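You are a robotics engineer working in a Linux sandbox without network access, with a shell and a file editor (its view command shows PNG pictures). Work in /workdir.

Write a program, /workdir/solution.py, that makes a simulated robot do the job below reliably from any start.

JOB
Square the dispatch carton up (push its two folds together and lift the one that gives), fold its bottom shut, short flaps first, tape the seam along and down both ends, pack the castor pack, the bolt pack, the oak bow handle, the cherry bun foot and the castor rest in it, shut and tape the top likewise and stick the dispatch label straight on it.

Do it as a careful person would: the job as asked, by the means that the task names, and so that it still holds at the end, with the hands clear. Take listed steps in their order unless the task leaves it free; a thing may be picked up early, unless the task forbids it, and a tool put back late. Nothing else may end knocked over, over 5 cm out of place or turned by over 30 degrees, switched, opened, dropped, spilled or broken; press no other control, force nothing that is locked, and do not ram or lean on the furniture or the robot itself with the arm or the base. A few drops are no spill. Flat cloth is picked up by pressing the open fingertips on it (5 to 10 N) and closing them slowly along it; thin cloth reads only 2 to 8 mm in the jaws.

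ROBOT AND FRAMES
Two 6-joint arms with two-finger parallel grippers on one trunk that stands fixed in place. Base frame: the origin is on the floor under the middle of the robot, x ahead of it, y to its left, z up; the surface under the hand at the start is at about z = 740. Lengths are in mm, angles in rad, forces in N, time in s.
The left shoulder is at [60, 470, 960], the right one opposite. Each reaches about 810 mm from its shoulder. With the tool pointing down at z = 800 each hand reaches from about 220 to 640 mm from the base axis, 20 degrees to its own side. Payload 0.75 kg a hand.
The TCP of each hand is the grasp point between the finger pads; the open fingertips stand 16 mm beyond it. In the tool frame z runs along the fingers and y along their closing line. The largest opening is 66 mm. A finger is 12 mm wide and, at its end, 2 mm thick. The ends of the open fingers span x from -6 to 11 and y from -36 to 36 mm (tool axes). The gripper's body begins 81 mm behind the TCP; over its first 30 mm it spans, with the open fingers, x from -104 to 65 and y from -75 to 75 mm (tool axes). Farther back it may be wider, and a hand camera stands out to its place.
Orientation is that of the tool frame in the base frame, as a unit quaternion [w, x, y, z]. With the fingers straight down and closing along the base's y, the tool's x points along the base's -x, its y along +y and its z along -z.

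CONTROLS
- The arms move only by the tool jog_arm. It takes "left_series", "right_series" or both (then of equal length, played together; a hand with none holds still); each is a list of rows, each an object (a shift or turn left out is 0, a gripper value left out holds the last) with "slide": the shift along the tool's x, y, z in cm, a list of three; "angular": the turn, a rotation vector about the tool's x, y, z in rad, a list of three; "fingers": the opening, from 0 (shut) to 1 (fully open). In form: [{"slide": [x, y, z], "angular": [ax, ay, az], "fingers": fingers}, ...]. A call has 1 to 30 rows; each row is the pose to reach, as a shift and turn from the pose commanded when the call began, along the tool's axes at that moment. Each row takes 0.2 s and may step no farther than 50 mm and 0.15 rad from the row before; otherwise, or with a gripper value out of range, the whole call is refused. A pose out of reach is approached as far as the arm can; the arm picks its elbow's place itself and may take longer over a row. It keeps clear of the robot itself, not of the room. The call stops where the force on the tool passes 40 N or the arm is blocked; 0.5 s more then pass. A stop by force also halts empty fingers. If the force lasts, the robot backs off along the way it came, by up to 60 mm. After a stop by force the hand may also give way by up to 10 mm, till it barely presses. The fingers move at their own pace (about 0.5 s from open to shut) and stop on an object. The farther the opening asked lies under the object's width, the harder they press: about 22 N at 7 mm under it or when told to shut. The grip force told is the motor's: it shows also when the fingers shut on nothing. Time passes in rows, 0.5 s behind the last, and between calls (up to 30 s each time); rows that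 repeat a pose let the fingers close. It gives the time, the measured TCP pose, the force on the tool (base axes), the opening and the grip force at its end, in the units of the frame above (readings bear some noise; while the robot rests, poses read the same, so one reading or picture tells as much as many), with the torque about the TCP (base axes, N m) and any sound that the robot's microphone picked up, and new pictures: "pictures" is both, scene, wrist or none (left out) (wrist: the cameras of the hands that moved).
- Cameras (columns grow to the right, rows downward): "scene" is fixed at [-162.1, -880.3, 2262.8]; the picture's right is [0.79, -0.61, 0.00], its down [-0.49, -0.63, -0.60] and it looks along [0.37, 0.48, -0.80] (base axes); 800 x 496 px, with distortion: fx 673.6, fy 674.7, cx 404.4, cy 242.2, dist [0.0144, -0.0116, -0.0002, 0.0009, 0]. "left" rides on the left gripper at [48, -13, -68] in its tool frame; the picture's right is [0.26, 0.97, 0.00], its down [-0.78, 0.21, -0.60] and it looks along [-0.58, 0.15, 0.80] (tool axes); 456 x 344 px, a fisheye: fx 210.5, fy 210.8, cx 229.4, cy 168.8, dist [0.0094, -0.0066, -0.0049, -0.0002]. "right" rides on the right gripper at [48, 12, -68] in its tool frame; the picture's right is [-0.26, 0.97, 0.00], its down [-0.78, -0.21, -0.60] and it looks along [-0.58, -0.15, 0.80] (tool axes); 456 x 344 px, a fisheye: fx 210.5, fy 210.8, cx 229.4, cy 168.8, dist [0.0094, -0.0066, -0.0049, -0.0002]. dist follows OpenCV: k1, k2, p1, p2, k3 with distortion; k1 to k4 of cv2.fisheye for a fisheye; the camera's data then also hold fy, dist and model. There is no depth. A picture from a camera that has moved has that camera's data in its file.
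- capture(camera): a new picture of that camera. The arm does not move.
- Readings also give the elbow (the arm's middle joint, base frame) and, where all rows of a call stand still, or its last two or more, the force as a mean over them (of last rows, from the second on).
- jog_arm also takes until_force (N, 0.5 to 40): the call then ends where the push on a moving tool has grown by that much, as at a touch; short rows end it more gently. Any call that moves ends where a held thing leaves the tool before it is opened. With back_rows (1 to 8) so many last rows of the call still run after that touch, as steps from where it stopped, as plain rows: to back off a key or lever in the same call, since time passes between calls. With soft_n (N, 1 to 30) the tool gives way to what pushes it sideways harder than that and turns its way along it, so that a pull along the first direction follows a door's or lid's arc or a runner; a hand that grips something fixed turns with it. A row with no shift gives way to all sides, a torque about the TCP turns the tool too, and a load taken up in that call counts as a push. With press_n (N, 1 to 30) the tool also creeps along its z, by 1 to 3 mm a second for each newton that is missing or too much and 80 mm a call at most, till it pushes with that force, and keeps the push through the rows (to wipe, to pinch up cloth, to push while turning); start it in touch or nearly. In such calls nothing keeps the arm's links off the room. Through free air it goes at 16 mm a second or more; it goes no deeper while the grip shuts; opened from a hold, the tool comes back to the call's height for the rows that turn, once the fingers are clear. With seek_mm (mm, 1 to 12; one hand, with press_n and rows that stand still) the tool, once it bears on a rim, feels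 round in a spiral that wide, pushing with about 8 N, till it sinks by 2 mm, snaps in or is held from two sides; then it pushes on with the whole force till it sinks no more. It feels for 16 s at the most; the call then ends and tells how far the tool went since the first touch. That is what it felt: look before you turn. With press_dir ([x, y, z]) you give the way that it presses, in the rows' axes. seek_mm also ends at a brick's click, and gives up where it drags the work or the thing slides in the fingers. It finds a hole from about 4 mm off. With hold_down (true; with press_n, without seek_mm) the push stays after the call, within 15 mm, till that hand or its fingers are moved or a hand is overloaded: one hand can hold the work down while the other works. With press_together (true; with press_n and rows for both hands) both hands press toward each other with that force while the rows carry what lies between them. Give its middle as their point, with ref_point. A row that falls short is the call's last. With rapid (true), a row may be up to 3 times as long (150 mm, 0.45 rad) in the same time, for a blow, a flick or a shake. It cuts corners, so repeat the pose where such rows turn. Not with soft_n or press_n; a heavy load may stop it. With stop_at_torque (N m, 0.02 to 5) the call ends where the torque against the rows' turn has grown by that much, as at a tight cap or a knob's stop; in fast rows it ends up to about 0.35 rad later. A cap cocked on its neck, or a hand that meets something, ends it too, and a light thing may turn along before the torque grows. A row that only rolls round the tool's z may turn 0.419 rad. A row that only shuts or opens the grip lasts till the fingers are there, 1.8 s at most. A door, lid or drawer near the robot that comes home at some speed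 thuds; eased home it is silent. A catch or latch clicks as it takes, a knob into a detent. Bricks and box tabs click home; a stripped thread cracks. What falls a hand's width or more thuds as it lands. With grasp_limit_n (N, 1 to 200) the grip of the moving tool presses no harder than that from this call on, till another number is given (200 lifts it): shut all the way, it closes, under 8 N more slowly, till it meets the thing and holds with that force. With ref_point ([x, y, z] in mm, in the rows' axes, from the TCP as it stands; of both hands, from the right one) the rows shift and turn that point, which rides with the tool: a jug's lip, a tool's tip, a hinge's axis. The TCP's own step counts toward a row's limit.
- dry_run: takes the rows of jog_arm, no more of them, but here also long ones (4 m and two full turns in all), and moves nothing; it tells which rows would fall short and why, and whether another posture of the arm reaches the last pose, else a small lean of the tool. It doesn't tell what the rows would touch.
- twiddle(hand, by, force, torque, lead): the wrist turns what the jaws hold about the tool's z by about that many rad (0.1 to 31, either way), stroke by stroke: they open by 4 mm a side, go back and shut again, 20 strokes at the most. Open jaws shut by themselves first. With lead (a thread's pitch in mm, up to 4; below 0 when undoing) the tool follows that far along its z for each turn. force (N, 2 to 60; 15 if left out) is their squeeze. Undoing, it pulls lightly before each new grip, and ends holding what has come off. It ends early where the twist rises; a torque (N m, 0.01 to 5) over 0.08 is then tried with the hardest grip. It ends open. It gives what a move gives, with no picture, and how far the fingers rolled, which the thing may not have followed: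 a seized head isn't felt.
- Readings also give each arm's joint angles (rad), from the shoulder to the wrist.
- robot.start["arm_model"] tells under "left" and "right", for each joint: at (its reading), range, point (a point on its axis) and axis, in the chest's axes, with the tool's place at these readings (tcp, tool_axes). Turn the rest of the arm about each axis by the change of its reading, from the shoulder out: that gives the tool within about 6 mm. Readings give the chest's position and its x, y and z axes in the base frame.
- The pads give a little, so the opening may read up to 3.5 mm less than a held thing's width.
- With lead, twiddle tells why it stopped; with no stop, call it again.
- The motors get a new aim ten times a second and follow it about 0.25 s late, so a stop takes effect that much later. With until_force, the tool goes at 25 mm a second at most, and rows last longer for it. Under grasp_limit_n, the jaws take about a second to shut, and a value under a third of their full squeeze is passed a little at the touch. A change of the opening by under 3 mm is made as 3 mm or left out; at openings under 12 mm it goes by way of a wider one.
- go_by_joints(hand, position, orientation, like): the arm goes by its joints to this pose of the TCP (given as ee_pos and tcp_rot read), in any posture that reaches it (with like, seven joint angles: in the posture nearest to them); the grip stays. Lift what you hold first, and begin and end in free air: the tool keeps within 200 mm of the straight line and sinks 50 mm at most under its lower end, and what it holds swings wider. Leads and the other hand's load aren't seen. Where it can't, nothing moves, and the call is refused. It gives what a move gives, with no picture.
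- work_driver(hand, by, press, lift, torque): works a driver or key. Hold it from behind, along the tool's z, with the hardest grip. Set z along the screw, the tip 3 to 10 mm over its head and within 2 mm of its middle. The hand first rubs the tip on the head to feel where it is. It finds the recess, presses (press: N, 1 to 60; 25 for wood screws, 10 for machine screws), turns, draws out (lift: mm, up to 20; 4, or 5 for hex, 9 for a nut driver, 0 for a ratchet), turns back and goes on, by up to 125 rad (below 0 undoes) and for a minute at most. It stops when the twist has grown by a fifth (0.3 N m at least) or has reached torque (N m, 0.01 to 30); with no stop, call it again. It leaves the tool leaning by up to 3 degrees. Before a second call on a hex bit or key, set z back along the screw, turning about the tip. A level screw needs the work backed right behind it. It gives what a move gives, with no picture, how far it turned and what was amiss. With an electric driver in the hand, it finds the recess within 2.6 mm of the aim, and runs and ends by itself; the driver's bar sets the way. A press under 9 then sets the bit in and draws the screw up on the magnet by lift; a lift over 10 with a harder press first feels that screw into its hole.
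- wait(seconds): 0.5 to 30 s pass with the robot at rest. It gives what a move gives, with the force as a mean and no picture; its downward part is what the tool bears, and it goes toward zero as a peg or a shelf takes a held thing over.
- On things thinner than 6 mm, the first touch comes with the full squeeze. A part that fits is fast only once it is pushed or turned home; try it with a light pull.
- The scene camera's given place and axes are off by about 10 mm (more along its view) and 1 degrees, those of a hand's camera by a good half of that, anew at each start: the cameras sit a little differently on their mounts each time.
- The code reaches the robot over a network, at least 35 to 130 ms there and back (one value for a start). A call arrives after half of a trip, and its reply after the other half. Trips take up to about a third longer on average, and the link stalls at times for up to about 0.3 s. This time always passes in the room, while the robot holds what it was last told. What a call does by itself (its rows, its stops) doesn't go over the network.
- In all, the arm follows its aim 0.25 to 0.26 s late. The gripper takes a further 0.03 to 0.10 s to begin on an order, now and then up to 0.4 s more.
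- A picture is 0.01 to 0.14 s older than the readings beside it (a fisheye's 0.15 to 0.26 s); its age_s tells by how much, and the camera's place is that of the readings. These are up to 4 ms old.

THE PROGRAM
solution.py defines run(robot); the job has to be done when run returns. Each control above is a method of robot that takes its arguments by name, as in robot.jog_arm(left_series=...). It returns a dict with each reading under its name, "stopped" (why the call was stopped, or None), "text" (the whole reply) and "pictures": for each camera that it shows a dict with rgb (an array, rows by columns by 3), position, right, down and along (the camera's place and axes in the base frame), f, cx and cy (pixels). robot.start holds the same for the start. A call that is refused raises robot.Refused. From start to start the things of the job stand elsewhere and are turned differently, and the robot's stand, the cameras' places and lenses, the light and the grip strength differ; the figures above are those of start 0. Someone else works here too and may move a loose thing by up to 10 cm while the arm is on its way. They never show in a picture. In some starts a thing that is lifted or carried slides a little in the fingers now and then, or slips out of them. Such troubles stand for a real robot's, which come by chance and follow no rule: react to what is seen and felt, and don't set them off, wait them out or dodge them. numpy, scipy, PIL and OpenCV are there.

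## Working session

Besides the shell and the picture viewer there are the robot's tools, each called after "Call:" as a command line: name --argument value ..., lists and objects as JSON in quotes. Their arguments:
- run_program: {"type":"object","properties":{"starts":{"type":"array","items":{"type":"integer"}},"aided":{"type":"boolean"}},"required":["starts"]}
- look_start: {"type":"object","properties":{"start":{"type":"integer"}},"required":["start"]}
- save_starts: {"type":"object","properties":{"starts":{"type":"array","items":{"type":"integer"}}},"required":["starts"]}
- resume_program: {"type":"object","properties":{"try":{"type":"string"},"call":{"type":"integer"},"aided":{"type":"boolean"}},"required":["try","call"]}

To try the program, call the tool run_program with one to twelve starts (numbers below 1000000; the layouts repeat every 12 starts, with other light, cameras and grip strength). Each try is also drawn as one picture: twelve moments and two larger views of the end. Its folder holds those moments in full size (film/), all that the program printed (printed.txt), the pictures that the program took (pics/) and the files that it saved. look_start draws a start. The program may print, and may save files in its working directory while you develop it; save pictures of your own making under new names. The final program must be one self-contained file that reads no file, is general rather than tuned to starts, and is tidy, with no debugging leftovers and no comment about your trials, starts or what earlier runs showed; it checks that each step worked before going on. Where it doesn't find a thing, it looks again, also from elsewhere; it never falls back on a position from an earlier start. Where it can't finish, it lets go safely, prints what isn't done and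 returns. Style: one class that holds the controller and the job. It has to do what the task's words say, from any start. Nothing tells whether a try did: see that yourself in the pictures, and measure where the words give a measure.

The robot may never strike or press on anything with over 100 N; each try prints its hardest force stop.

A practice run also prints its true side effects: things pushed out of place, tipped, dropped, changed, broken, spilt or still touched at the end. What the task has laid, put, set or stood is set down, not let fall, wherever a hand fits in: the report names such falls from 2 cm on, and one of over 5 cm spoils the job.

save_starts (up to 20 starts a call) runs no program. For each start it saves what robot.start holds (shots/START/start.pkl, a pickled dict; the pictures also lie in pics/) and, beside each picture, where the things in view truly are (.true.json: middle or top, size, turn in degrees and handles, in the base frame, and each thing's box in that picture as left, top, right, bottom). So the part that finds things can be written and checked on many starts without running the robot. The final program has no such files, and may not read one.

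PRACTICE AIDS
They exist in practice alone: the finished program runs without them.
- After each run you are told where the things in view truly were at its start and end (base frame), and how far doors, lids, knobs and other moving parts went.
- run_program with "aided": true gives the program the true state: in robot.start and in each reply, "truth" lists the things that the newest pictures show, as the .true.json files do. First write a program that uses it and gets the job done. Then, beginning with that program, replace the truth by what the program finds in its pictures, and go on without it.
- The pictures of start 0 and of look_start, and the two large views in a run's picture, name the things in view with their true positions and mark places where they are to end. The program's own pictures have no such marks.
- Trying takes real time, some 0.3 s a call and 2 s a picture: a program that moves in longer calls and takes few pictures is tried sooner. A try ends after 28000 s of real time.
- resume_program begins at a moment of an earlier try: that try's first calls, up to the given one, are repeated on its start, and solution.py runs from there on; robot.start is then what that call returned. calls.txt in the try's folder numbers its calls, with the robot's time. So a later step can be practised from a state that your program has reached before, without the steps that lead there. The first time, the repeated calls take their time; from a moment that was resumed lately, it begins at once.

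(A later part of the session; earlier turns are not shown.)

Call:
run_program --starts '[28,31,14,23,30,32]' --aided true

```text
start 28: the program ran to its end; ended at 725 s after 370 calls; force stops 0; side effects: none; picture: runs/081_start28/film.png
truly, at the start (base frame, mm): castor pack middle [517.0, 269.0, 757.0], turned 110.0 degrees; dispatch carton inside top [363.0, 40.0, 828.0], turned -96.0 degrees; bolt pack middle [626.0, 336.0, 755.0], turned -111.0 degrees; oak bow handle middle [408.0, 375.0, 755.0], turned 41.0 degrees; cherry bun foot middle [358.0, 230.0, 759.0], turned 155.0 degrees; castor rest middle [265.0, 303.0, 749.0], turned -136.0 degrees; dispatch label middle [411.0, -520.0, 815.0], turned -85.0 degrees; dispatch carton front bottom flap middle [314.0, 46.0, 742.0], turned to 0.0 degrees (shut 90.0, open 0.0); dispatch carton back wall middle [390.0, -133.0, 752.0], turned to 178.0 degrees (shut 90.0, open 0.0); dispatch carton back bottom flap middle [297.0, -123.0, 752.0], turned to 0.0 degrees (shut 90.0, open 0.0); dispatch carton left bottom flap middle [322.0, 80.0, 749.0], turned to 0.0 degrees (shut 90.0, open 0.0); dispatch carton left wall middle [411.0, 71.0, 749.0], turned to 2.0 degrees (shut 90.0, open 0.0); dispatch carton front top flap middle [501.0, 26.0, 742.0], turned to 0.0 degrees (shut 90.0, open 0.0); dispatch carton back top flap middle [483.0, -143.0, 752.0], turned to 0.0 degrees (shut 90.0, open 0.0); dispatch carton left top flap middle [501.0, 61.0, 749.0], turned to 0.0 degrees (shut 90.0, open 0.0); red tape gun middle [422.0, -350.0, 769.0], turned -2.0 degrees
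truly, at the end (base frame, mm): dispatch label middle [393.0, -110.0, 845.0], turned 47.0 degrees; dispatch carton back top flap middle [393.0, -111.0, 843.0], turned to 90.2 degrees (shut 90.0, open 0.0); dispatch carton left top flap middle [366.0, -27.0, 839.0], turned to 90.0 degrees (shut 90.0, open 0.0); dispatch carton front top flap middle [455.0, -50.0, 843.0], turned to 90.2 degrees (shut 90.0, open 0.0); dispatch carton right top flap middle [481.0, -134.0, 839.0], turned to 90.0 degrees (shut 90.0, open 0.0); dispatch carton back wall middle [363.0, -143.0, 792.0], turned to 89.0 degrees (shut 90.0, open 0.0); dispatch carton left wall middle [335.0, 3.0, 792.0], turned to 91.0 degrees (shut 90.0, open 0.0); dispatch carton right wall middle [512.0, -164.0, 792.0], turned to 91.0 degrees (shut 90.0, open 0.0); red tape gun middle [426.0, -350.0, 769.0], turned -2.0 degrees; label feeder middle [437.0, -518.0, 777.0], turned -85.0 degrees; leaflet middle [735.0, -101.0, 873.0], turned -90.0 degrees
truly, parts that move: dispatch carton front bottom flap turns from 90 (shut) to 0 (open) degrees: 0 at the start, -1.5 to 90.3 on the way, 90 at the end; dispatch carton back wall turns from 90 (shut) to 0 (open) degrees: 178 at the start, 45 to 178 on the way, 89 at the end; dispatch carton back bottom flap turns from 90 (shut) to 0 (open) degrees: 0 at the start, -1.5 to 90.3 on the way, 90 at the end; dispatch carton left bottom flap turns from 90 (shut) to 0 (open) degrees: 0 at the start, 0 to 147.5 on the way, 89.8 at the end; dispatch carton left wall turns from 90 (shut) to 0 (open) degrees: 2 at the start, 2 to 135 on the way, 91 at the end; dispatch carton front top flap turns from 90 (shut) to 0 (open) degrees: 0 at the start, 0 to 90.3 on the way,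 90.2 at the end; dispatch carton back top flap turns from 90 (shut) to 0 (open) degrees: 0 at the start, -0.9 to 90.3 on the way, 90.2 at the end; dispatch carton left top flap turns from 90 (shut) to 0 (open) degrees: 0 at the start, 0 to 147.1 on the way, 90 at the end
The carton is packed, taped and labelled.

start 31: the program ran to its end; ended at 536 s after 308 calls; force stops 0; side effects: none; picture: runs/081_start31/film.png
truly, at the start (base frame, mm): dispatch carton middle [386.0, 64.0, 742.0], turned -89.0 degrees; castor pack middle [464.0, 357.0, 757.0], turned 163.0 degrees; dispatch carton inside top [342.0, 64.0, 828.0], turned -89.0 degrees; bolt pack middle [363.0, 249.0, 755.0], turned 115.0 degrees; oak bow handle middle [298.0, 413.0, 755.0], turned -171.0 degrees; cherry bun foot middle [489.0, 244.0, 759.0], turned -170.0 degrees; castor rest middle [571.0, 243.0, 749.0], turned 67.0 degrees; dispatch label middle [606.0, -395.0, 815.0], turned -95.0 degrees; dispatch carton back wall middle [389.0, -105.0, 752.0], turned to 178.0 degrees (shut 90.0, open 0.0); dispatch carton back bottom flap middle [295.0, -107.0, 752.0], turned to 0.0 degrees (shut 90.0, open 0.0); dispatch carton back top flap middle [482.0, -104.0, 752.0], turned to 0.0 degrees (shut 90.0, open 0.0); dispatch carton front bottom flap middle [292.0, 63.0, 742.0], turned to 0.0 degrees (shut 90.0, open 0.0); dispatch carton left wall middle [386.0, 100.0, 749.0], turned to 2.0 degrees (shut 90.0, open 0.0); dispatch carton left bottom flap middle [296.0, 98.0, 749.0], turned to 0.0 degrees (shut 90.0, open 0.0); dispatch carton front top flap middle [480.0, 66.0, 742.0], turned to 0.0 degrees (shut 90.0, open 0.0); dispatch carton left top flap middle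 [476.0, 101.0, 749.0], turned to 0.0 degrees (shut 90.0, open 0.0)
truly, at the end (base frame, mm): dispatch carton middle [364.0, -143.0, 876.0], turned -43.0 degrees; castor pack middle [464.0, 357.0, 757.0], turned 163.0 degrees; dispatch carton inside top [423.0, -80.0, 921.0], turned -43.0 degrees; bolt pack middle [367.0, 286.0, 755.0], turned 110.0 degrees; oak bow handle middle [298.0, 413.0, 755.0], turned -171.0 degrees; cherry bun foot middle [489.0, 244.0, 759.0], turned -170.0 degrees; castor rest middle [571.0, 243.0, 749.0], turned 67.0 degrees; dispatch label middle [606.0, -395.0, 815.0], turned -95.0 degrees; dispatch carton back bottom flap middle [456.0, -50.0, 927.0], turned to 90.3 degrees (shut 90.0, open 0.0); dispatch carton left bottom flap middle [367.0, -27.0, 923.0], turned to 90.1 degrees (shut 90.0, open 0.0); dispatch carton front bottom flap middle [393.0, -111.0, 927.0], turned to 90.3 degrees (shut 90.0, open 0.0); dispatch carton back wall middle [485.0, -19.0, 876.0], turned to 91.1 degrees (shut 90.0, open 0.0); dispatch carton right bottom flap middle [482.0, -134.0, 923.0], turned to 90.1 degrees (shut 90.0, open 0.0); dispatch carton left wall middle [336.0, 3.0, 876.0], turned to 88.9 degrees (shut 90.0, open 0.0); dispatch carton right wall middle [513.0, -164.0, 876.0], turned to 88.9 degrees (shut 90.0, open 0.0); dispatch carton back top flap middle [485.0, -19.0, 783.0], turned to 0.2 degrees (shut 90.0, open 0.0)
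truly, parts that move: dispatch carton back wall turns from 90 (shut) to 0 (open) degrees: 178 at the start, 45 to 178 on the way, 91.1 at the end; dispatch carton back bottom flap turns from 90 (shut) to 0 (open) degrees: 0 at the start, -1.5 to 90.3 on the way, 90.3 at the end; dispatch carton back top flap turns from 90 (shut) to 0 (open) degrees: 0 at the start, -0.8 to 6.8 on the way, 0.2 at the end; dispatch carton front bottom flap turns from 90 (shut) to 0 (open) degrees: 0 at the start, -1.5 to 90.3 on the way, 90.3 at the end; dispatch carton left wall turns from 90 (shut) to 0 (open) degrees: 2 at the start, 2 to 135 on the way, 88.9 at the end; dispatch carton left bottom flap turns from 90 (shut) to 0 (open) degrees: 0 at the start, 0 to 148.5 on the way, 90.1 at the end; dispatch carton front top flap turns from 90 (shut) to 0 (open) degrees: 0 at the start, 0 to 5 on the way, 1.6 at the end; dispatch carton left top flap turns from 90 (shut) to 0 (open) degrees: 0 at the start, 0 to 0 on the way, -0 at the end
Stopped because the tape was not cut. Not done: tape the bottom, stand it upright, pack it, fold its top shut, tape the top, label it.

start 14: the program ran to its end; ended at 834 s after 448 calls; force stops 0; side effects: none; picture: runs/081_start14/film.png
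truly, at the start (base frame, mm): dispatch carton middle [503.0, 18.0, 742.0], turned -106.0 degrees; castor pack middle [547.0, 270.0, 757.0], turned 10.0 degrees; bolt pack middle [555.0, 386.0, 755.0], turned 56.0 degrees; oak bow handle middle [428.0, 295.0, 755.0], turned -97.0 degrees; cherry bun foot middle [360.0, 216.0, 759.0], turned -51.0 degrees; castor rest middle [354.0, 338.0, 749.0], turned 138.0 degrees; dispatch label middle [678.0, -512.0, 815.0], turned -82.0 degrees; dispatch carton back bottom flap middle [365.0, -118.0, 752.0], turned to 0.0 degrees (shut 90.0, open 0.0); dispatch carton back wall middle [455.0, -145.0, 752.0], turned to 178.0 degrees (shut 90.0, open 0.0); dispatch carton front bottom flap middle [413.0, 45.0, 742.0], turned to 0.0 degrees (shut 90.0, open 0.0); dispatch carton left bottom flap middle [426.0, 77.0, 749.0], turned to 0.0 degrees (shut 90.0, open 0.0); dispatch carton back top flap middle [545.0, -171.0, 752.0], turned to 0.0 degrees (shut 90.0, open 0.0); dispatch carton left wall middle [513.0, 52.0, 749.0], turned to 2.0 degrees (shut 90.0, open 0.0); dispatch carton front top flap middle [593.0, -8.0, 742.0], turned to 0.0 degrees (shut 90.0, open 0.0); dispatch carton left top flap middle [599.0, 26.0, 749.0], turned to 0.0 degrees (shut 90.0, open 0.0); red tape gun middle [566.0, -341.0, 769.0], turned -7.0 degrees
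truly, at the end (base frame, mm): dispatch carton middle [483.0, -35.0, 792.0], turned -42.0 degrees; dispatch label middle [678.0, -512.0, 815.0], turned -82.0 degrees; dispatch carton right top flap middle [483.0, -150.0, 839.0], turned to 90.0 degrees (shut 90.0, open 0.0); dispatch carton left top flap middle [364.0, -47.0, 839.0], turned to 90.0 degrees (shut 90.0, open 0.0); dispatch carton back top flap middle [393.0, -130.0, 843.0], turned to 90.2 degrees (shut 90.0, open 0.0); dispatch carton front top flap middle [455.0, -68.0, 843.0], turned to 90.2 degrees (shut 90.0, open 0.0); dispatch carton right wall middle [515.0, -180.0, 792.0], turned to 91.6 degrees (shut 90.0, open 0.0); dispatch carton left wall middle [333.0, -18.0, 792.0], turned to 91.6 degrees (shut 90.0, open 0.0); dispatch carton back wall middle [364.0, -162.0, 792.0], turned to 88.4 degrees (shut 90.0, open 0.0); red tape gun middle [562.0, -338.0, 769.0], turned -6.0 degrees
truly, parts that move: dispatch carton back bottom flap turns from 90 (shut) to 0 (open) degrees: 0 at the start, 0 to 90.3 on the way, 90 at the end; dispatch carton back wall turns from 90 (shut) to 0 (open) degrees: 178 at the start, 45.6 to 178 on the way, 88.4 at the end; dispatch carton front bottom flap turns from 90 (shut) to 0 (open) degrees: 0 at the start, -0.4 to 90.3 on the way, 90 at the end; dispatch carton left bottom flap turns from 90 (shut) to 0 (open) degrees: 0 at the start, 0 to 147.2 on the way, 89.8 at the end; dispatch carton back top flap turns from 90 (shut) to 0 (open) degrees: 0 at the start, -4.2 to 90.3 on the way, 90.2 at the end; dispatch carton left wall turns from 90 (shut) to 0 (open) degrees: 2 at the start, 2 to 134.4 on the way, 91.6 at the end; dispatch carton front top flap turns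 from 90 (shut) to 0 (open) degrees: 0 at the start, 0 to 90.3 on the way, 90.2 at the end; dispatch carton left top flap turns from 90 (shut) to 0 (open) degrees: 0 at the start, 0 to 135.3 on the way, 90 at the end
Stopped because the tape has gaps. Not done: tape the top, label it.

start 23: the program ran to its end; ended at 608 s after 319 calls; force stops 0; side effects: spares foot on the floor; picture: runs/081_start23/film.png
truly, at the start (base frame, mm): castor pack middle [684.0, 342.0, 757.0], turned -152.0 degrees; dispatch carton inside top [430.0, 19.0, 828.0], turned -102.0 degrees; bolt pack middle [466.0, 283.0, 755.0], turned -44.0 degrees; oak bow handle middle [673.0, 146.0, 755.0], turned -48.0 degrees; cherry bun foot middle [538.0, 418.0, 759.0], turned 165.0 degrees; castor rest middle [366.0, 281.0, 749.0], turned -48.0 degrees; dispatch label middle [444.0, -547.0, 815.0], turned -63.0 degrees; dispatch carton back bottom flap middle [347.0, -138.0, 752.0], turned to 0.0 degrees (shut 90.0, open 0.0); dispatch carton right bottom flap middle [344.0, -173.0, 745.0], turned to -0.0 degrees (shut 90.0, open 0.0); dispatch carton front bottom flap middle [382.0, 29.0, 742.0], turned to 0.0 degrees (shut 90.0, open 0.0); dispatch carton left bottom flap middle [393.0, 62.0, 749.0], turned to 0.0 degrees (shut 90.0, open 0.0); dispatch carton back wall middle [439.0, -157.0, 752.0], turned to 178.0 degrees (shut 90.0, open 0.0); dispatch carton right wall middle [432.0, -191.0, 745.0], turned to 2.0 degrees (shut 90.0, open 0.0); dispatch carton left wall middle [481.0, 44.0, 749.0], turned to 2.0 degrees (shut 90.0, open 0.0); dispatch carton back top flap middle [531.0, -176.0, 752.0], turned to 0.0 degrees (shut 90.0, open 0.0); dispatch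 carton right top flap middle [520.0, -210.0, 745.0], turned to -0.0 degrees (shut 90.0, open 0.0)
truly, at the end (base frame, mm): dispatch carton middle [488.0, -13.0, 792.0], turned -90.0 degrees; castor pack middle [459.0, -5.0, 763.0], turned 88.0 degrees; dispatch carton inside top [401.0, -13.0, 748.0], turned -90.0 degrees; bolt pack middle [396.0, -22.0, 761.0], turned -91.0 degrees; oak bow handle middle [337.0, -14.0, 762.0], turned -91.0 degrees; cherry bun foot middle [259.0, 595.0, 19.0], turned 97.0 degrees; castor rest middle [366.0, 281.0, 749.0], turned -48.0 degrees; dispatch label middle [444.0, -547.0, 815.0], turned -63.0 degrees; dispatch carton right top flap middle [401.0, -135.0, 882.0], turned to -0.0 degrees (shut 90.0, open 0.0); dispatch carton left top flap middle [401.0, 109.0, 882.0], turned to 0.4 degrees (shut 90.0, open 0.0); dispatch carton back top flap middle [314.0, -13.0, 886.0], turned to 0.4 degrees (shut 90.0, open 0.0); dispatch carton front top flap middle [487.0, -13.0, 886.0], turned to 0.8 degrees (shut 90.0, open 0.0); dispatch carton right wall middle [401.0, -135.0, 792.0], turned to 90.0 degrees (shut 90.0, open 0.0); dispatch carton left wall middle [401.0, 109.0, 792.0], turned to 90.0 degrees (shut 90.0, open 0.0); dispatch carton back wall middle [314.0, -13.0, 792.0], turned to 90.0 degrees (shut 90.0, open 0.0); dispatch carton right bottom flap middle [401.0, -91.0, 746.0], turned to 89.9 degrees (shut 90.0, open 0.0)
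truly, parts that move: dispatch carton back bottom flap turns from 90 (shut) to 0 (open) degrees: 0 at the start, -1.4 to 90.3 on the way, 90.1 at the end; dispatch carton right bottom flap turns from 90 (shut) to 0 (open) degrees: -0 at the start, -0 to 147.3 on the way, 89.9 at the end; dispatch carton front bottom flap turns from 90 (shut) to 0 (open) degrees: 0 at the start, -1.5 to 90.3 on the way, 90.1 at the end; dispatch carton left bottom flap turns from 90 (shut) to 0 (open) degrees: 0 at the start, 0 to 147.5 on the way, 89.9 at the end; dispatch carton back wall turns from 90 (shut) to 0 (open) degrees: 178 at the start, 45 to 178 on the way, 90 at the end; dispatch carton right wall turns from 90 (shut) to 0 (open) degrees: 2 at the start, 2 to 135 on the way, 90 at the end; dispatch carton left wall turns from 90 (shut) to 0 (open) degrees: 2 at the start, 2 to 135 on the way, 90 at the end; dispatch carton back top flap turns from 90 (shut) to 0 (open) degrees: 0 at the start, -2.5 to 2 on the way, 0.4 at the end
Stopped because the cherry bun foot could not be packed. Not done: pack it, fold its top shut, tape the top, label it.

start 30: the program ran to its end; ended at 770 s after 404 calls; force stops 0; side effects: none; picture: runs/081_start30/film.png
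truly, at the start (base frame, mm): castor pack middle [709.0, 243.0, 757.0], turned -111.0 degrees; dispatch carton inside top [445.0, 40.0, 828.0], turned -90.0 degrees; bolt pack middle [554.0, 308.0, 755.0], turned 55.0 degrees; oak bow handle middle [440.0, 267.0, 755.0], turned -149.0 degrees; cherry bun foot middle [407.0, 397.0, 759.0], turned -148.0 degrees; castor rest middle [327.0, 278.0, 749.0], turned -41.0 degrees; dispatch label middle [575.0, -490.0, 815.0], turned -90.0 degrees; dispatch carton back bottom flap middle [396.0, -130.0, 752.0], turned to 0.0 degrees (shut 90.0, open 0.0); dispatch carton front bottom flap middle [396.0, 40.0, 742.0], turned to 0.0 degrees (shut 90.0, open 0.0); dispatch carton left bottom flap middle [400.0, 75.0, 749.0], turned to 0.0 degrees (shut 90.0, open 0.0); dispatch carton right bottom flap middle [400.0, -165.0, 745.0], turned to -0.0 degrees (shut 90.0, open 0.0); dispatch carton back wall middle [490.0, -130.0, 752.0], turned to 178.0 degrees (shut 90.0, open 0.0); dispatch carton left wall middle [490.0, 75.0, 749.0], turned to 2.0 degrees (shut 90.0, open 0.0); dispatch carton right wall middle [490.0, -165.0, 745.0], turned to 2.0 degrees (shut 90.0, open 0.0); dispatch carton back top flap middle [584.0, -130.0, 752.0], turned to 0.0 degrees (shut 90.0, open 0.0); dispatch carton front top flap middle [584.0, 40.0, 742.0], turned to 0.0 degrees (shut 90.0, open 0.0)
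truly, at the end (base frame, mm): dispatch carton middle [488.0, -16.0, 792.0], turned -46.0 degrees; dispatch label middle [395.0, -108.0, 845.0], turned 45.0 degrees; dispatch carton back top flap middle [393.0, -105.0, 843.0], turned to 90.2 degrees (shut 90.0, open 0.0); dispatch carton left top flap middle [369.0, -20.0, 839.0], turned to 89.9 degrees (shut 90.0, open 0.0); dispatch carton front top flap middle [457.0, -46.0, 843.0], turned to 90.2 degrees (shut 90.0, open 0.0); dispatch carton right top flap middle [480.0, -131.0, 839.0], turned to 89.9 degrees (shut 90.0, open 0.0); dispatch carton back wall middle [362.0, -135.0, 792.0], turned to 89.4 degrees (shut 90.0, open 0.0); dispatch carton left wall middle [340.0, 12.0, 792.0], turned to 90.6 degrees (shut 90.0, open 0.0); dispatch carton right wall middle [510.0, -163.0, 792.0], turned to 90.6 degrees (shut 90.0, open 0.0); red tape gun middle [488.0, -342.0, 769.0], turned 4.0 degrees; label feeder middle [601.0, -490.0, 777.0], turned -90.0 degrees
truly, parts that move: dispatch carton back bottom flap turns from 90 (shut) to 0 (open) degrees: 0 at the start, 0 to 90.4 on the way, 90 at the end; dispatch carton front bottom flap turns from 90 (shut) to 0 (open) degrees: 0 at the start, -0.2 to 90.4 on the way, 90 at the end; dispatch carton left bottom flap turns from 90 (shut) to 0 (open) degrees: 0 at the start, 0 to 147.4 on the way, 89.7 at the end; dispatch carton right bottom flap turns from 90 (shut) to 0 (open) degrees: -0 at the start, -0 to 147.2 on the way, 89.7 at the end; dispatch carton back wall turns from 90 (shut) to 0 (open) degrees: 178 at the start, 45 to 178 on the way, 89.4 at the end; dispatch carton left wall turns from 90 (shut) to 0 (open) degrees: 2 at the start, 2 to 135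 on the way, 90.6 at the end; dispatch carton right wall turns from 90 (shut) to 0 (open) degrees: 2 at the start, 2 to 135 on the way, 90.6 at the end; dispatch carton back top flap turns from 90 (shut) to 0 (open) degrees: 0 at the start, -0.6 to 90.3 on the way, 90.2 at the end
The carton is packed, taped and labelled.

start 32: the program ran to its end; ended at 836 s after 448 calls; force stops 0; side effects: none; picture: runs/081_start32/film.png
truly, at the start (base frame, mm): dispatch carton middle [440.0, 41.0, 742.0], turned -77.0 degrees; castor pack middle [655.0, 288.0, 757.0], turned 87.0 degrees; dispatch carton inside top [396.0, 31.0, 828.0], turned -77.0 degrees; bolt pack middle [538.0, 231.0, 755.0], turned -165.0 degrees; oak bow handle middle [416.0, 266.0, 755.0], turned 16.0 degrees; cherry bun foot middle [507.0, 446.0, 759.0], turned 22.0 degrees; castor rest middle [401.0, 347.0, 749.0], turned -48.0 degrees; dispatch label middle [547.0, -513.0, 815.0], turned -88.0 degrees; dispatch carton front bottom flap middle [348.0, 20.0, 742.0], turned to 0.0 degrees (shut 90.0, open 0.0); dispatch carton left bottom flap middle [344.0, 55.0, 749.0], turned to 0.0 degrees (shut 90.0, open 0.0); dispatch carton back bottom flap middle [387.0, -146.0, 752.0], turned to 0.0 degrees (shut 90.0, open 0.0); dispatch carton left wall middle [432.0, 75.0, 749.0], turned to 2.0 degrees (shut 90.0, open 0.0); dispatch carton right bottom flap middle [398.0, -179.0, 745.0], turned to -0.0 degrees (shut 90.0, open 0.0); dispatch carton back wall middle [478.0, -124.0, 752.0], turned to 178.0 degrees (shut 90.0, open 0.0); dispatch carton right wall middle [486.0, -159.0, 745.0], turned to 2.0 degrees (shut 90.0, open 0.0); dispatch carton left top flap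 middle [520.0, 96.0, 749.0], turned to 0.0 degrees (shut 90.0, open 0.0)
truly, at the end (base frame, mm): dispatch carton middle [473.0, -26.0, 792.0], turned -45.0 degrees; dispatch label middle [380.0, -117.0, 845.0], turned 44.0 degrees; dispatch carton left top flap middle [355.0, -30.0, 839.0], turned to 90.0 degrees (shut 90.0, open 0.0); dispatch carton back top flap middle [378.0, -115.0, 843.0], turned to 90.2 degrees (shut 90.0, open 0.0); dispatch carton front top flap middle [443.0, -56.0, 843.0], turned to 90.2 degrees (shut 90.0, open 0.0); dispatch carton right top flap middle [466.0, -141.0, 839.0], turned to 90.0 degrees (shut 90.0, open 0.0); dispatch carton back wall middle [347.0, -145.0, 792.0], turned to 89.0 degrees (shut 90.0, open 0.0); dispatch carton left wall middle [325.0, 2.0, 792.0], turned to 91.0 degrees (shut 90.0, open 0.0); dispatch carton right wall middle [496.0, -172.0, 792.0], turned to 91.0 degrees (shut 90.0, open 0.0); red tape gun middle [554.0, -335.0, 769.0], turned -3.0 degrees; label feeder middle [573.0, -512.0, 777.0], turned -88.0 degrees
truly, parts that move: dispatch carton front bottom flap turns from 90 (shut) to 0 (open) degrees: 0 at the start, -0.3 to 90.3 on the way, 90 at the end; dispatch carton left bottom flap turns from 90 (shut) to 0 (open) degrees: 0 at the start, 0 to 148 on the way, 89.8 at the end; dispatch carton back bottom flap turns from 90 (shut) to 0 (open) degrees: 0 at the start, 0 to 90.3 on the way, 90 at the end; dispatch carton left wall turns from 90 (shut) to 0 (open) degrees: 2 at the start, 2 to 135 on the way, 91 at the end; dispatch carton right bottom flap turns from 90 (shut) to 0 (open) degrees: -0 at the start, -1.4 to 147.4 on the way, 89.8 at the end; dispatch carton back wall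 turns from 90 (shut) to 0 (open) degrees: 178 at the start, 45 to 178 on the way, 89 at the end; dispatch carton right wall turns from 90 (shut) to 0 (open) degrees: 2 at the start, 2 to 135 on the way, 91 at the end; dispatch carton left top flap turns from 90 (shut) to 0 (open) degrees: 0 at the start, -0.1 to 147.1 on the way, 90 at the end
The carton is packed, taped and labelled.
```

```bash
cd /workdir; dev/sum runs/081_* | grep -v '^ fit'; for d in runs/081_*; do grep -o 'measured g[0-9]*' $d/log.txt | cut -c11- | tr '\n' ' '; dev/lg $d | grep -E 'hangs|glow' ; done
```

```text
== runs/081_start14: Stopped because the tape has gaps. Not done: tape the top, label it.
248 castor rest pc [1, -55, 24] y-3 t0 | pb [-9, 7, 21] y-3 t3 | ho [15, 63, 21] y-2 t3 | fc [-1, 6, 54] y-12 t3 | rc [66, 4, 17] y-20 t0
 !! bare
 !! bare
 !! bare
Traceback run:1812 g:1957 seal:1765 Trouble('the tape has gaps')
real 1240 s, sim 834 s
== runs/081_start23: Stopped because the cherry bun foot could not be packed. Not done: pack it, fold its top shut, tape the top, label it.
 MOVED 46 carton [454.0, -78.0, 742.0] [447.0, -96.0, 742.0]
 !! lay_tape the tape was not cut
 MOVED 294 cherry bun foot [535.0, 419.0, 816.0] [383.0, 588.0, 765.0]
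 >> 294 heard: thud | stopped in row 7 (left hand): the held thing left the tool; the commanded pose is now the measured one
 !! a move ended early: stopped in row 7 (left hand): the held thing left the tool; the commanded pose is now the measured one
 MOVED 295 cherry bun foot [383.0, 588.0, 765.0] [259.0, 595.0, 19.0]
 >> 295 heard: thud
Traceback run:1812 g:1957 pack:1631 pack_first:1625 Trouble('the cherry bun foot could not be packed')
real 803 s, sim 608 s
== runs/081_start28: The carton is packed, taped and labelled.
243 castor rest pc [3, -57, 24] y-5 t0 | pb [-11, 5, 21] y-1 t3 | ho [-1, 48, 15] y-2 t90 | fc [0, -1, 54] y-81 t3 | rc [67, -2, 17] y85 t0
real 1057 s, sim 725 s
== runs/081_start30: The carton is packed, taped and labelled.
 !! lay_tape a move ended early: the arm fell short
271 castor rest pc [-1, -61, 24] y-3 t0 | pb [-8, 3, 21] y-1 t3 | ho [0, 54, 15] y1 t90 | fc [7, 0, 54] y-47 t3 | rc [66, 2, 17] y2 t0
real 1137 s, sim 770 s
== runs/081_start31: Stopped because the tape was not cut. Not done: tape the bottom, stand it upright, pack it, fold its top shut, tape the top, label it.
 !! lay_tape the tape was not cut
 !! lay_tape the tape was not cut
 !! lay_tape the tape was not cut
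 !! lay_tape the tape was not cut
Traceback run:1812 g:1957 seal:1760 insist:735 lay_tape:1747 tape:1425 Trouble('the tape was not cut')
real 756 s, sim 536 s
== runs/081_start32: The carton is packed, taped and labelled.
 !! lay_tape the tape was not cut
 !! a finger came down on the oak bow handle
323 castor rest pc [0, -60, 24] y-2 t0 | pb [-7, 2, 21] y-2 t3 | ho [5, 59, 22] y-1 t0 | fc [2, -2, 54] y22 t3 | rc [65, -3, 17] y-28 t0
real 1249 s, sim 836 s
56 54 55 53 55 54 54 41 56 54 57 54 55 55 56 41 56 55 57 56 57 56 57 41 56 54 56 56 56 57 57 41  glow [35 36 24 35 34 33 34 33 32 32 33 31 23 32 31 31 34 33 32]
 glow [7 32 37 36 34 34 34 33 35 35 33 28 25 28 25 30 33 31 32]
 glow [5 32 40 37 34 34 34 33 33 34 33 28 25 25 25 29 33 31 32]
 glow [8 31 30 36 34 34 33 31 33 34 33 27 25 28 25 23 34 33 31]
57 54 55 52 52 50 49 44 57 56 57 57 59 58 59 48  glow [36 39 37 38 38 39 38 38 34 36 35 33 33 31 29 30 35 34 35]
53 48 48 48 49 50 49 40 53 51 51 51 51 52 53 40  glow [39 38 37 35 33 32 32 32 31 31 24 26 26 16 17 18 38 36 37]
 glow [37 32 38 37 36 38 39 38 36 35 35 29 32 29 28 28 36 36 35]
 hangs [8.2 9.1] 2.2 q0.64
57 55 54 55 57 58 59 59 46 56 54 55 57 59 59 60 47  glow [35 36 34 33 32 30 29 30 30 31 31 31 30 30 30 28 34 35 33]
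 glow [34 35 36 35 36 36 36 34 32 31 32 29 29 26 27 26 33 33 32]
 hangs [1.3 1.8] -0.1 q0.77
52 50 50 50 51 52 52 38 52 50 51 51 52 52 53 40 52 50 50 51 51 52 53 40 52 50 50 51 52 52 53 39 57 56 56 57 58 59 59 40 57 56 56 58 58 59 58 40 57 56 56 57 58 59 60 41  glow [30 30 31 29 29 28 29 30 29 31 32 33 28 33 31 31 26 25 25]
 glow [11 30 33 33 33 31 30 29 29 31 32 32 30 27 25 21 27 24 24]
 hangs [0.5 1.3] 0.6 q0.83
```

```bash
cd /workdir; ls dev; wc -l dev/p?.py; cat dev/p5.py
```

```text
L
core.py
e.py
e0.py
e1.py
e_dry.py
e_full.py
e_gun.py
e_run.py
e_tape.py
e_x.py
ed.py
end.py
film.py
fit1.py
fit2.py
fitk.py
guns.pkl
last.py
lat.py
lay.py
lg
lib.py
mall
mk.sh
mock.py
mont.py
moves.py
p0.py
p1.py
p2.py
p3.py
p4.py
p5.py
p6.py
p7.py
p8.py
rec.py
resume.txt
scan.py
sum
tgun.py
tsurvey.py
vlib.py
zdev.py
  439 dev/p0.py
  328 dev/p1.py
  187 dev/p2.py
  146 dev/p3.py
  155 dev/p4.py
  195 dev/p5.py
  182 dev/p6.py
   99 dev/p7.py
   86 dev/p8.py
 1817 total
    # ------------------------------------------------------------ taping

    def locate(self, cams, model, x, tint, span, turn):
        """Pose of a thing on the table within a span and a turn from x, and how well it fits."""
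        if self.roll is not None:
            cams = [dict(cam, mask=cam["mask"] * ~fill(cam, self.solids, 5)) for cam in cams]
        if span > 40:
            x = search(cams, model, x, tint, span, np.arange(-turn, turn + 1, 8))
        x = search(cams, model, x, tint, 30, range(-8, 9, 4))
        return fit(cams, model, x, tint, vec(20, 20, 10, 10)[:len(x)], (8, 4, 3), 5)

    def find_thing(self, name, model, tint, places):
        """Look for a thing of the table's right part at one place after the other."""
        for x, y in places:
            eye = vec(np.clip(x - 40, 330, 500), y, 1090)
            cams = self.peek(vec(x, y, TABLE + 40), {"right": eye}, 18)
            spot, share = max((self.locate(cams, model, vec(x + ahead, y, 0), tint, 120, 48)
                               for ahead in (-70, 70)), key=lambda found: found[1])
            self.P('   find', name, spot, share)
            if share > 0.65:
                return spot
        raise Trouble(f"the {name} was not found")

    def find_gun(self):
        return self.find_thing("tape gun", gun_solids, TAN, ((450, -350), (540, -330), (380, -400), (480, -480)))

    def gun_ways(self, gun):
        """The poses that grip the lying gun's handle and raise it. Held level it would droop in a
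        weak grip, so its nose stays on the table till it points well down."""
        def ways(turn):
            C, back = Rz(gun[2] + turn), max(0, gun[0] - 450)
            return [(vec(*gun[:2], TABLE) + C @ vec(-back * pitch / 50, 0, 186 * sind(pitch) + 23 * cosd(pitch) + up),
                     C @ leaning(0, 33 - pitch, 180)) for pitch, up in [*((p, 0) for p in range(0, 51, 5)), (50, 100)]]

        def merit(turn):
            _, q, margin = self.posture("right", ways(turn)[::-1])
            return min(0.1, margin) - abs(turn) / 1000 - (q is None or q[4] < 0)

        return ways(max(range(-16, 9, 4), key=merit))

    def take_gun(self):
        h, gun = "right", self.find_gun()
        ways = self.gun_ways(gun)
        self.swing({h: [(ways[0][0] + 130 * Z - 30 * X, ways[0][1], 48), *ways]}, hold=1)
        for up in (68, 0):
            seen, share = self.locate([self.sight(h)], gun_solids, gun, TAN, 30, 0)
            self.P('   near', seen - gun, share)
            if share < 0.45 or norm(seen[:2] - gun[:2]) > 15:
                raise Trouble("the tape gun is not where it was")
            if up:
                gun, ways = seen, self.gun_ways(seen)
            p, R = ways[0]
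            self.move({h: [(p + up * (Z - X / 3), R)]}, step=20)
        self.grip({h: 0}, 4)
        if abs(self.width(h) - HANDLE) > 5:
            self.grip({h: 48})
            raise Trouble("the tape gun's handle was missed")
        self.gun_rest, self.gun_park = self.gun_rest or (p - 5 * X, R), ways[-1]
        self.load[h] = (5.5, R.T @ Rz(gun[2]) @ vec(55, 20, 0))
        self.hold_gun_at(GUN_GRIP)
        self.move({h: ways[1:]}, step=15)
        self.measure_gun()

    @staticmethod
    def gun_in_tool(x):
        """Place and axes of the gripped gun: x tells how far it has slid ahead and across, and its
        angles to the fingers and to their pads."""
        A = Ry(x[2]) @ np.column_stack([Z, -Y, X]) @ Rz(x[3])
        return A @ vec(x[0], 0, x[1]), A

    def hold_gun_at(self, x):
        p, A = self.gun_in_tool(x)
        self.gun, self.gun_grip = (p + A @ ROLLER, A), x
        self.contact["right"], self.carried["right"] = self.gun[0], p + GUN_OUTLINE @ A.T

    def measure_gun(self, sideways_only=False):
        """See by the hub of its roll how the gun sits in the fingers, in which it swivels easily."""
        def model(x):
            p, A = self.gun_in_tool(x)
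            return [p + HUB @ A.T]

        if self.width("right") < HANDLE / 2:
            raise Trouble("the tape gun has slipped out")
        view = self.look("right")
        cam = dict(self.seat(view), mask=self.clear_part(view))
        for turn in ((0, 0), (0, -7), (0, 7), (-10, 0), (10, 0), (-20, 0), (20, 0)):
            x, share = fit([cam], model, self.gun_grip + (0, 0, *turn), RED, vec(1, 1, 5, 2), (20, 10, 5), 3)
            if share > 0.8:
                self.hold_gun_at(np.where((1, 0, 0, 1), self.gun_grip, x) if sideways_only else x)
                break
        self.P('   in hand', x, '%.2f' % share); self.showgun('measured')

    def put_gun_back(self):
        h, (p, R) = "right", self.gun_rest
        self.swing({h: [(vec(p[0], min(p[1], -365), TABLE + 230), R), (p, R)]}, hold=1)
        self.measure_gun()
        self.move({h: [(p + 40 * Z, R)]}, step=20)
        self.move({h: [(p, R)]}, step=8)
        self.forget_load(h)
        self.grip({h: 0}, 2)
        self.grip({h: 50})
        self.gun_rest = None
        self.move({h: [(p + 40 * Z - 14 * X, R), (p + 150 * Z - 30 * X, R)]}, step=20)

    def roller(self, along, up, lean, push=(0, 0)):
        """The gun with its roller over the seam; it leans forward and pushes (along, up)."""
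        roller, A = self.gun
        S = Rz(self.box[2])
        R = S @ Rz(180) @ Ry(-lean) @ np.column_stack([-Z, X, -Y]) @ A.T
        p = vec(*self.box[:2], TABLE) + S @ vec(along, 0, self.rim + up)
        return p - R @ roller, R, 0, S @ vec(push[0], 0, push[1])

    def roller_at(self):
        """Where the roller is: along the seam, across it and over it."""
        p, R = self.pose("right")
        return self.on_box(p + R @ self.gun[0])

    def tape(self):
        """Up one end, along the seam and down the other end, where leaning the gun back cuts."""
        def astride(up, push=0):
            return self.finger((45 + up / 5, 0, self.rim + 6 + up), leaning(180, 33), FULL_OPEN, (0, 0, -push))

        def aside(up, push=0):
            return self.finger((45, -62, self.rim + 4 + up), Rx(35) @ leaning(180, 25), 0, (0, 0, -push))

        def roll(*ways, step=10, look=False):
            if look:
                self.measure_gun(sideways_only=True)
            self.move({"right": [self.roller(*way) for way in ways]}, step=step)
            self.showgun(ways[-1])

        def course():
            return [self.roller(*way) for way in (
                (-185, -10, -35), (-135, -60, -35), (-120, 16, -5), (-60, 13, 20), (60, 13, 25), (140, -5, 62),
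                (135, -48, 62), (170, 20, 30))]

        if abs(self.gun_grip[2] - 55) > 12 or self.posture("right", course())[2] < -0.03:
            raise Trouble("the tape gun sits badly in the hand")
        self.swing({"left": [astride(85), astride(0), aside(0)]})
        self.move({"left": [astride(50)]})
        self.make_up("left")
        self.move({"left": [astride(30, 2), astride(0, 9), astride(0, 14)]}, step=10)
        self.P('   astride %.0f' % self.on_box(self.tip("left"))[2])
        if not -10 < self.on_box(self.tip("left"))[2] < 20:
            raise Trouble("the flaps could not be held down")
        self.expect(self.roll, self.upper, (90, 90))
        self.swing({"right": course()})
        self.measure_gun()
        roll((-160, -56, -35), step=20)
        roll((-135, -54, -35), (-135, -52, -35, (8, 1)))
        roll((-135, -45, -35, (8, 3)), (-135, -6, -25, (7, 3)))
        roll((-134, 12, -15, (3, 3)), (-124, 16, -5, (2, -1)), (-114, 13, 5, (2, -8)),
             (-95, 13, 15, (2, -14)), (-65, 13, 20, (2, -14)), look=True)
        self.move({"left": [astride(0), astride(20), aside(25), aside(5)]}, step=20)
        self.move({"left": [aside(0, 4), aside(0, 15)]}, step=10)
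        roll((0, 13, 22, (2, -14)), (20, 13, 23, (2, -14)), step=15, look=True)
        roll((60, 13, 25, (2, -13)), (100, 13, 35, (2, -11)), step=15, look=True)
        top = self.roller_at()[2]
        roll((114, 13, 48, (2, -7)), (126, 12, 56, (2, -5)), (135, 4, 62, (1, -4)), (136, -8, 62, (-1, -3)), look=True)
        for lead in (8, 16, 24, 32):
            if self.roller_at()[2] > top - 14:
                roll((136 + lead, -10, 62, (-1, -3)))
        roll((136, -9, 62, (-1, -3)), (135, -12, 62, (-9, -2)), (135, -50, 62, (-9, -2)), look=True)
        before = len(self.heard)
        roll((135, -52, 48, (-7, -1)), (135, -53, 42, (-7, -1)), (136, -55, 36, (-6, -1)))
        roll((165, -50, 35), (170, 20, 30), step=20)
        self.trim["left"] = np.zeros(6)
        self.move({"left": [aside(0), aside(30), aside(120)]}, step=25)
        if "snap" not in self.heard[before:]:
            raise Trouble("the tape was not cut")

    def bare_spots(self):
        """How many spots along the seam and down both ends show in a picture, but not the tape's colour."""
        def model(x):
            return carton(np.r_[x, 0], self.roll, self.bends)

        self.find_box()
        S, top = Rz(self.box[2]), vec(*self.box[:2], TABLE + self.rim)
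        cams = self.peek(top - 60 * Z, {h: top + S @ vec(235 * SIDE[h], 40, 130) for h in HANDS}, 10)
        cams += self.peek(top, {"left": top + S @ vec(50, 40, 220)})
        spots = [(along, 0, BOARD) for along in range(-102, 103, 17)]
        spots = vec(*spots, *((side * (LENGTH / 2 + BOARD), 0, -down) for side in (-1, 1) for down in (14, 23, 32)))
        glow = np.full(len(spots), np.nan)
        for cam in cams:
            x, share = fit([cam], model, self.box, TAN, vec(8, 8, 3), (12, 6, 3))
            S, top = Rz(x[2]), vec(*x[:2], TABLE + self.rim)
            uv = project(cam, top + (spots[:, None] + np.outer((-45, -8, 8, 45), Y)) @ S.T)
            red, blue = (sample(tinted(cam["rgb"], tint), uv) for tint in (X, Z))
            colour = (red - blue) / (red + blue + 1)
            faces = (spots[:, 2] > 0) | (spots[:, 0] * ((cam["p"] - top) @ S[:, 0]) > LENGTH ** 2 / 3)
            seen = faces & (sample(cam["mask"], uv, 0) > 0).all(1)
            glow = np.fmax(glow, np.where(seen, colour[:, 1:3].min(1) - colour[:, ::3].mean(1), np.nan))
            self.P('   view', x - self.box, '%.2f' % share)
        self.P('   glow', (glow * 100).round())
        return int(np.sum(glow < 0.08))
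```

```bash
cd /workdir; cat dev/p8.py; cat dev/sum; cat dev/lg; cat /tmp/sl.py
```

```text
    # ------------------------------------------------------------ the job

    def shut(self):
        """Fold the upper end of the standing carton shut, short flaps first."""
        self.insist(self.fold_short_flaps)
        self.insist(self.fold_long_flaps)

    def lay_tape(self):
        self.return_gun()
        self.bring_to(BENCH)
        self.take_gun()
        self.find_box()
        if not self.is_at(BENCH, 40):
            raise Trouble("the carton has moved")
        self.tape()

    def return_gun(self):
        if not self.gun_rest:
            return
        if self.width("right") < HANDLE / 2 or not self.holds("right"):
            self.forget_load("right")
            self.take_gun()
        self.put_gun_back()

    def seal(self):
        """Tape the upper end, and go over it again where that has left gaps."""
        for _ in range(3):
            self.insist(self.lay_tape, tries=4)
            self.insist(self.return_gun)
            if not self.insist(self.bare_spots):
                return
            self.P('  !! bare')
        raise Trouble("the tape has gaps")

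    def close_bottom(self):
        self.turn_to(180)
        self.shut()

    def turn_over(self):
        self.bring_to(MIDDLE)
        self.turn_to(0)

    def put_label_on(self):
        if not self.holds("right"):
            self.bring_to(DESK)
        if not self.label_laid:
            if not self.holds("right"):
                self.take_label()
            self.find_box()
            self.lay_label()
        self.rub_label()
        return self.label_skew()

    def label(self):
        if self.insist(self.put_label_on) > 8:
            raise Trouble("the label lies askew")

    def let_go(self):
        """Put down what the hands hold, as well as can be, and take them clear."""
        self.draw_back()
        try:
            if self.gun_rest and self.width("right") > HANDLE / 2:
                self.put_gun_back()
            if self.holds("left"):
                sole, R = self.carried["left"].mean(0), leaning(0, 12)
                ways = [(vec(400, 330, TABLE + up) - R @ sole, R) for up in (150, 0)]
                self.swing({"left": ways})
                self.move({"left": ways[1:]}, step=10)
            self.grip({h: FULL_OPEN for h in HANDS})
        except Trouble:
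            pass
        self.draw_back()

    def run(self):
        steps = (("square the carton up", self.square_up), ("fold its bottom shut", self.close_bottom),
                 ("tape the bottom", self.seal), ("stand it upright", self.turn_over), ("pack it", self.pack),
                 ("fold its top shut", self.shut), ("tape the top", self.seal), ("label it", self.label))
        for k, (_, step) in enumerate(steps):
            try:
                step()
            except Trouble as trouble:
                self.let_go()
                print(f"Stopped because {trouble}. Not done: {', '.join(name for name, _ in steps[k:])}.")
                return
        print("The carton is packed, taped and labelled.")
#!/bin/bash
# short summary of runs
for d in "$@"; do echo "== $d: $(grep -h 'Stopped\|is packed' $d/printed.txt | tail -1)"; /workdir/dev/lg $d | grep -E '!!|stopped|Traceback|MOVED|real |   label|castor rest p|thud|q0\.[0-5]' | cut -c1-230; done
#!/bin/bash
d=${1:-$(/workdir/dev/L)}; sed 's/a=89\.. //; s/[a-z]*bo=90 //g; s/\[ */[/g; s/  */ /g; s/\. / /g; s/\.\]/]/g' $d/log.txt | cut -c1-260
import pickle,sys,numpy as np
np.set_printoptions(precision=0,suppress=True)
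r=pickle.load(open(sys.argv[1]+'/rec.pkl','rb')); a,b=int(sys.argv[2]),int(sys.argv[3])
for i,x in list(enumerate(r,1))[a-1:b]:
    o=f"{i} t={x.get('t')} "
    h='right'
    if h+'_ee_pos' in x: o+=f"{np.array(x[h+'_ee_pos'])} F{np.array(x[h+'_force'])} w{x[h+'_grip_width']} f{x[h+'_finger_force']} {x.get('heard')} {str(x['stopped'])[:50]}"
    for t in x.get('truth') or []:
        if 'gun' in t['name']: o+=f" G{t['centre']} y{t['yaw']} t{t['tilt']}"
    print(o)
```

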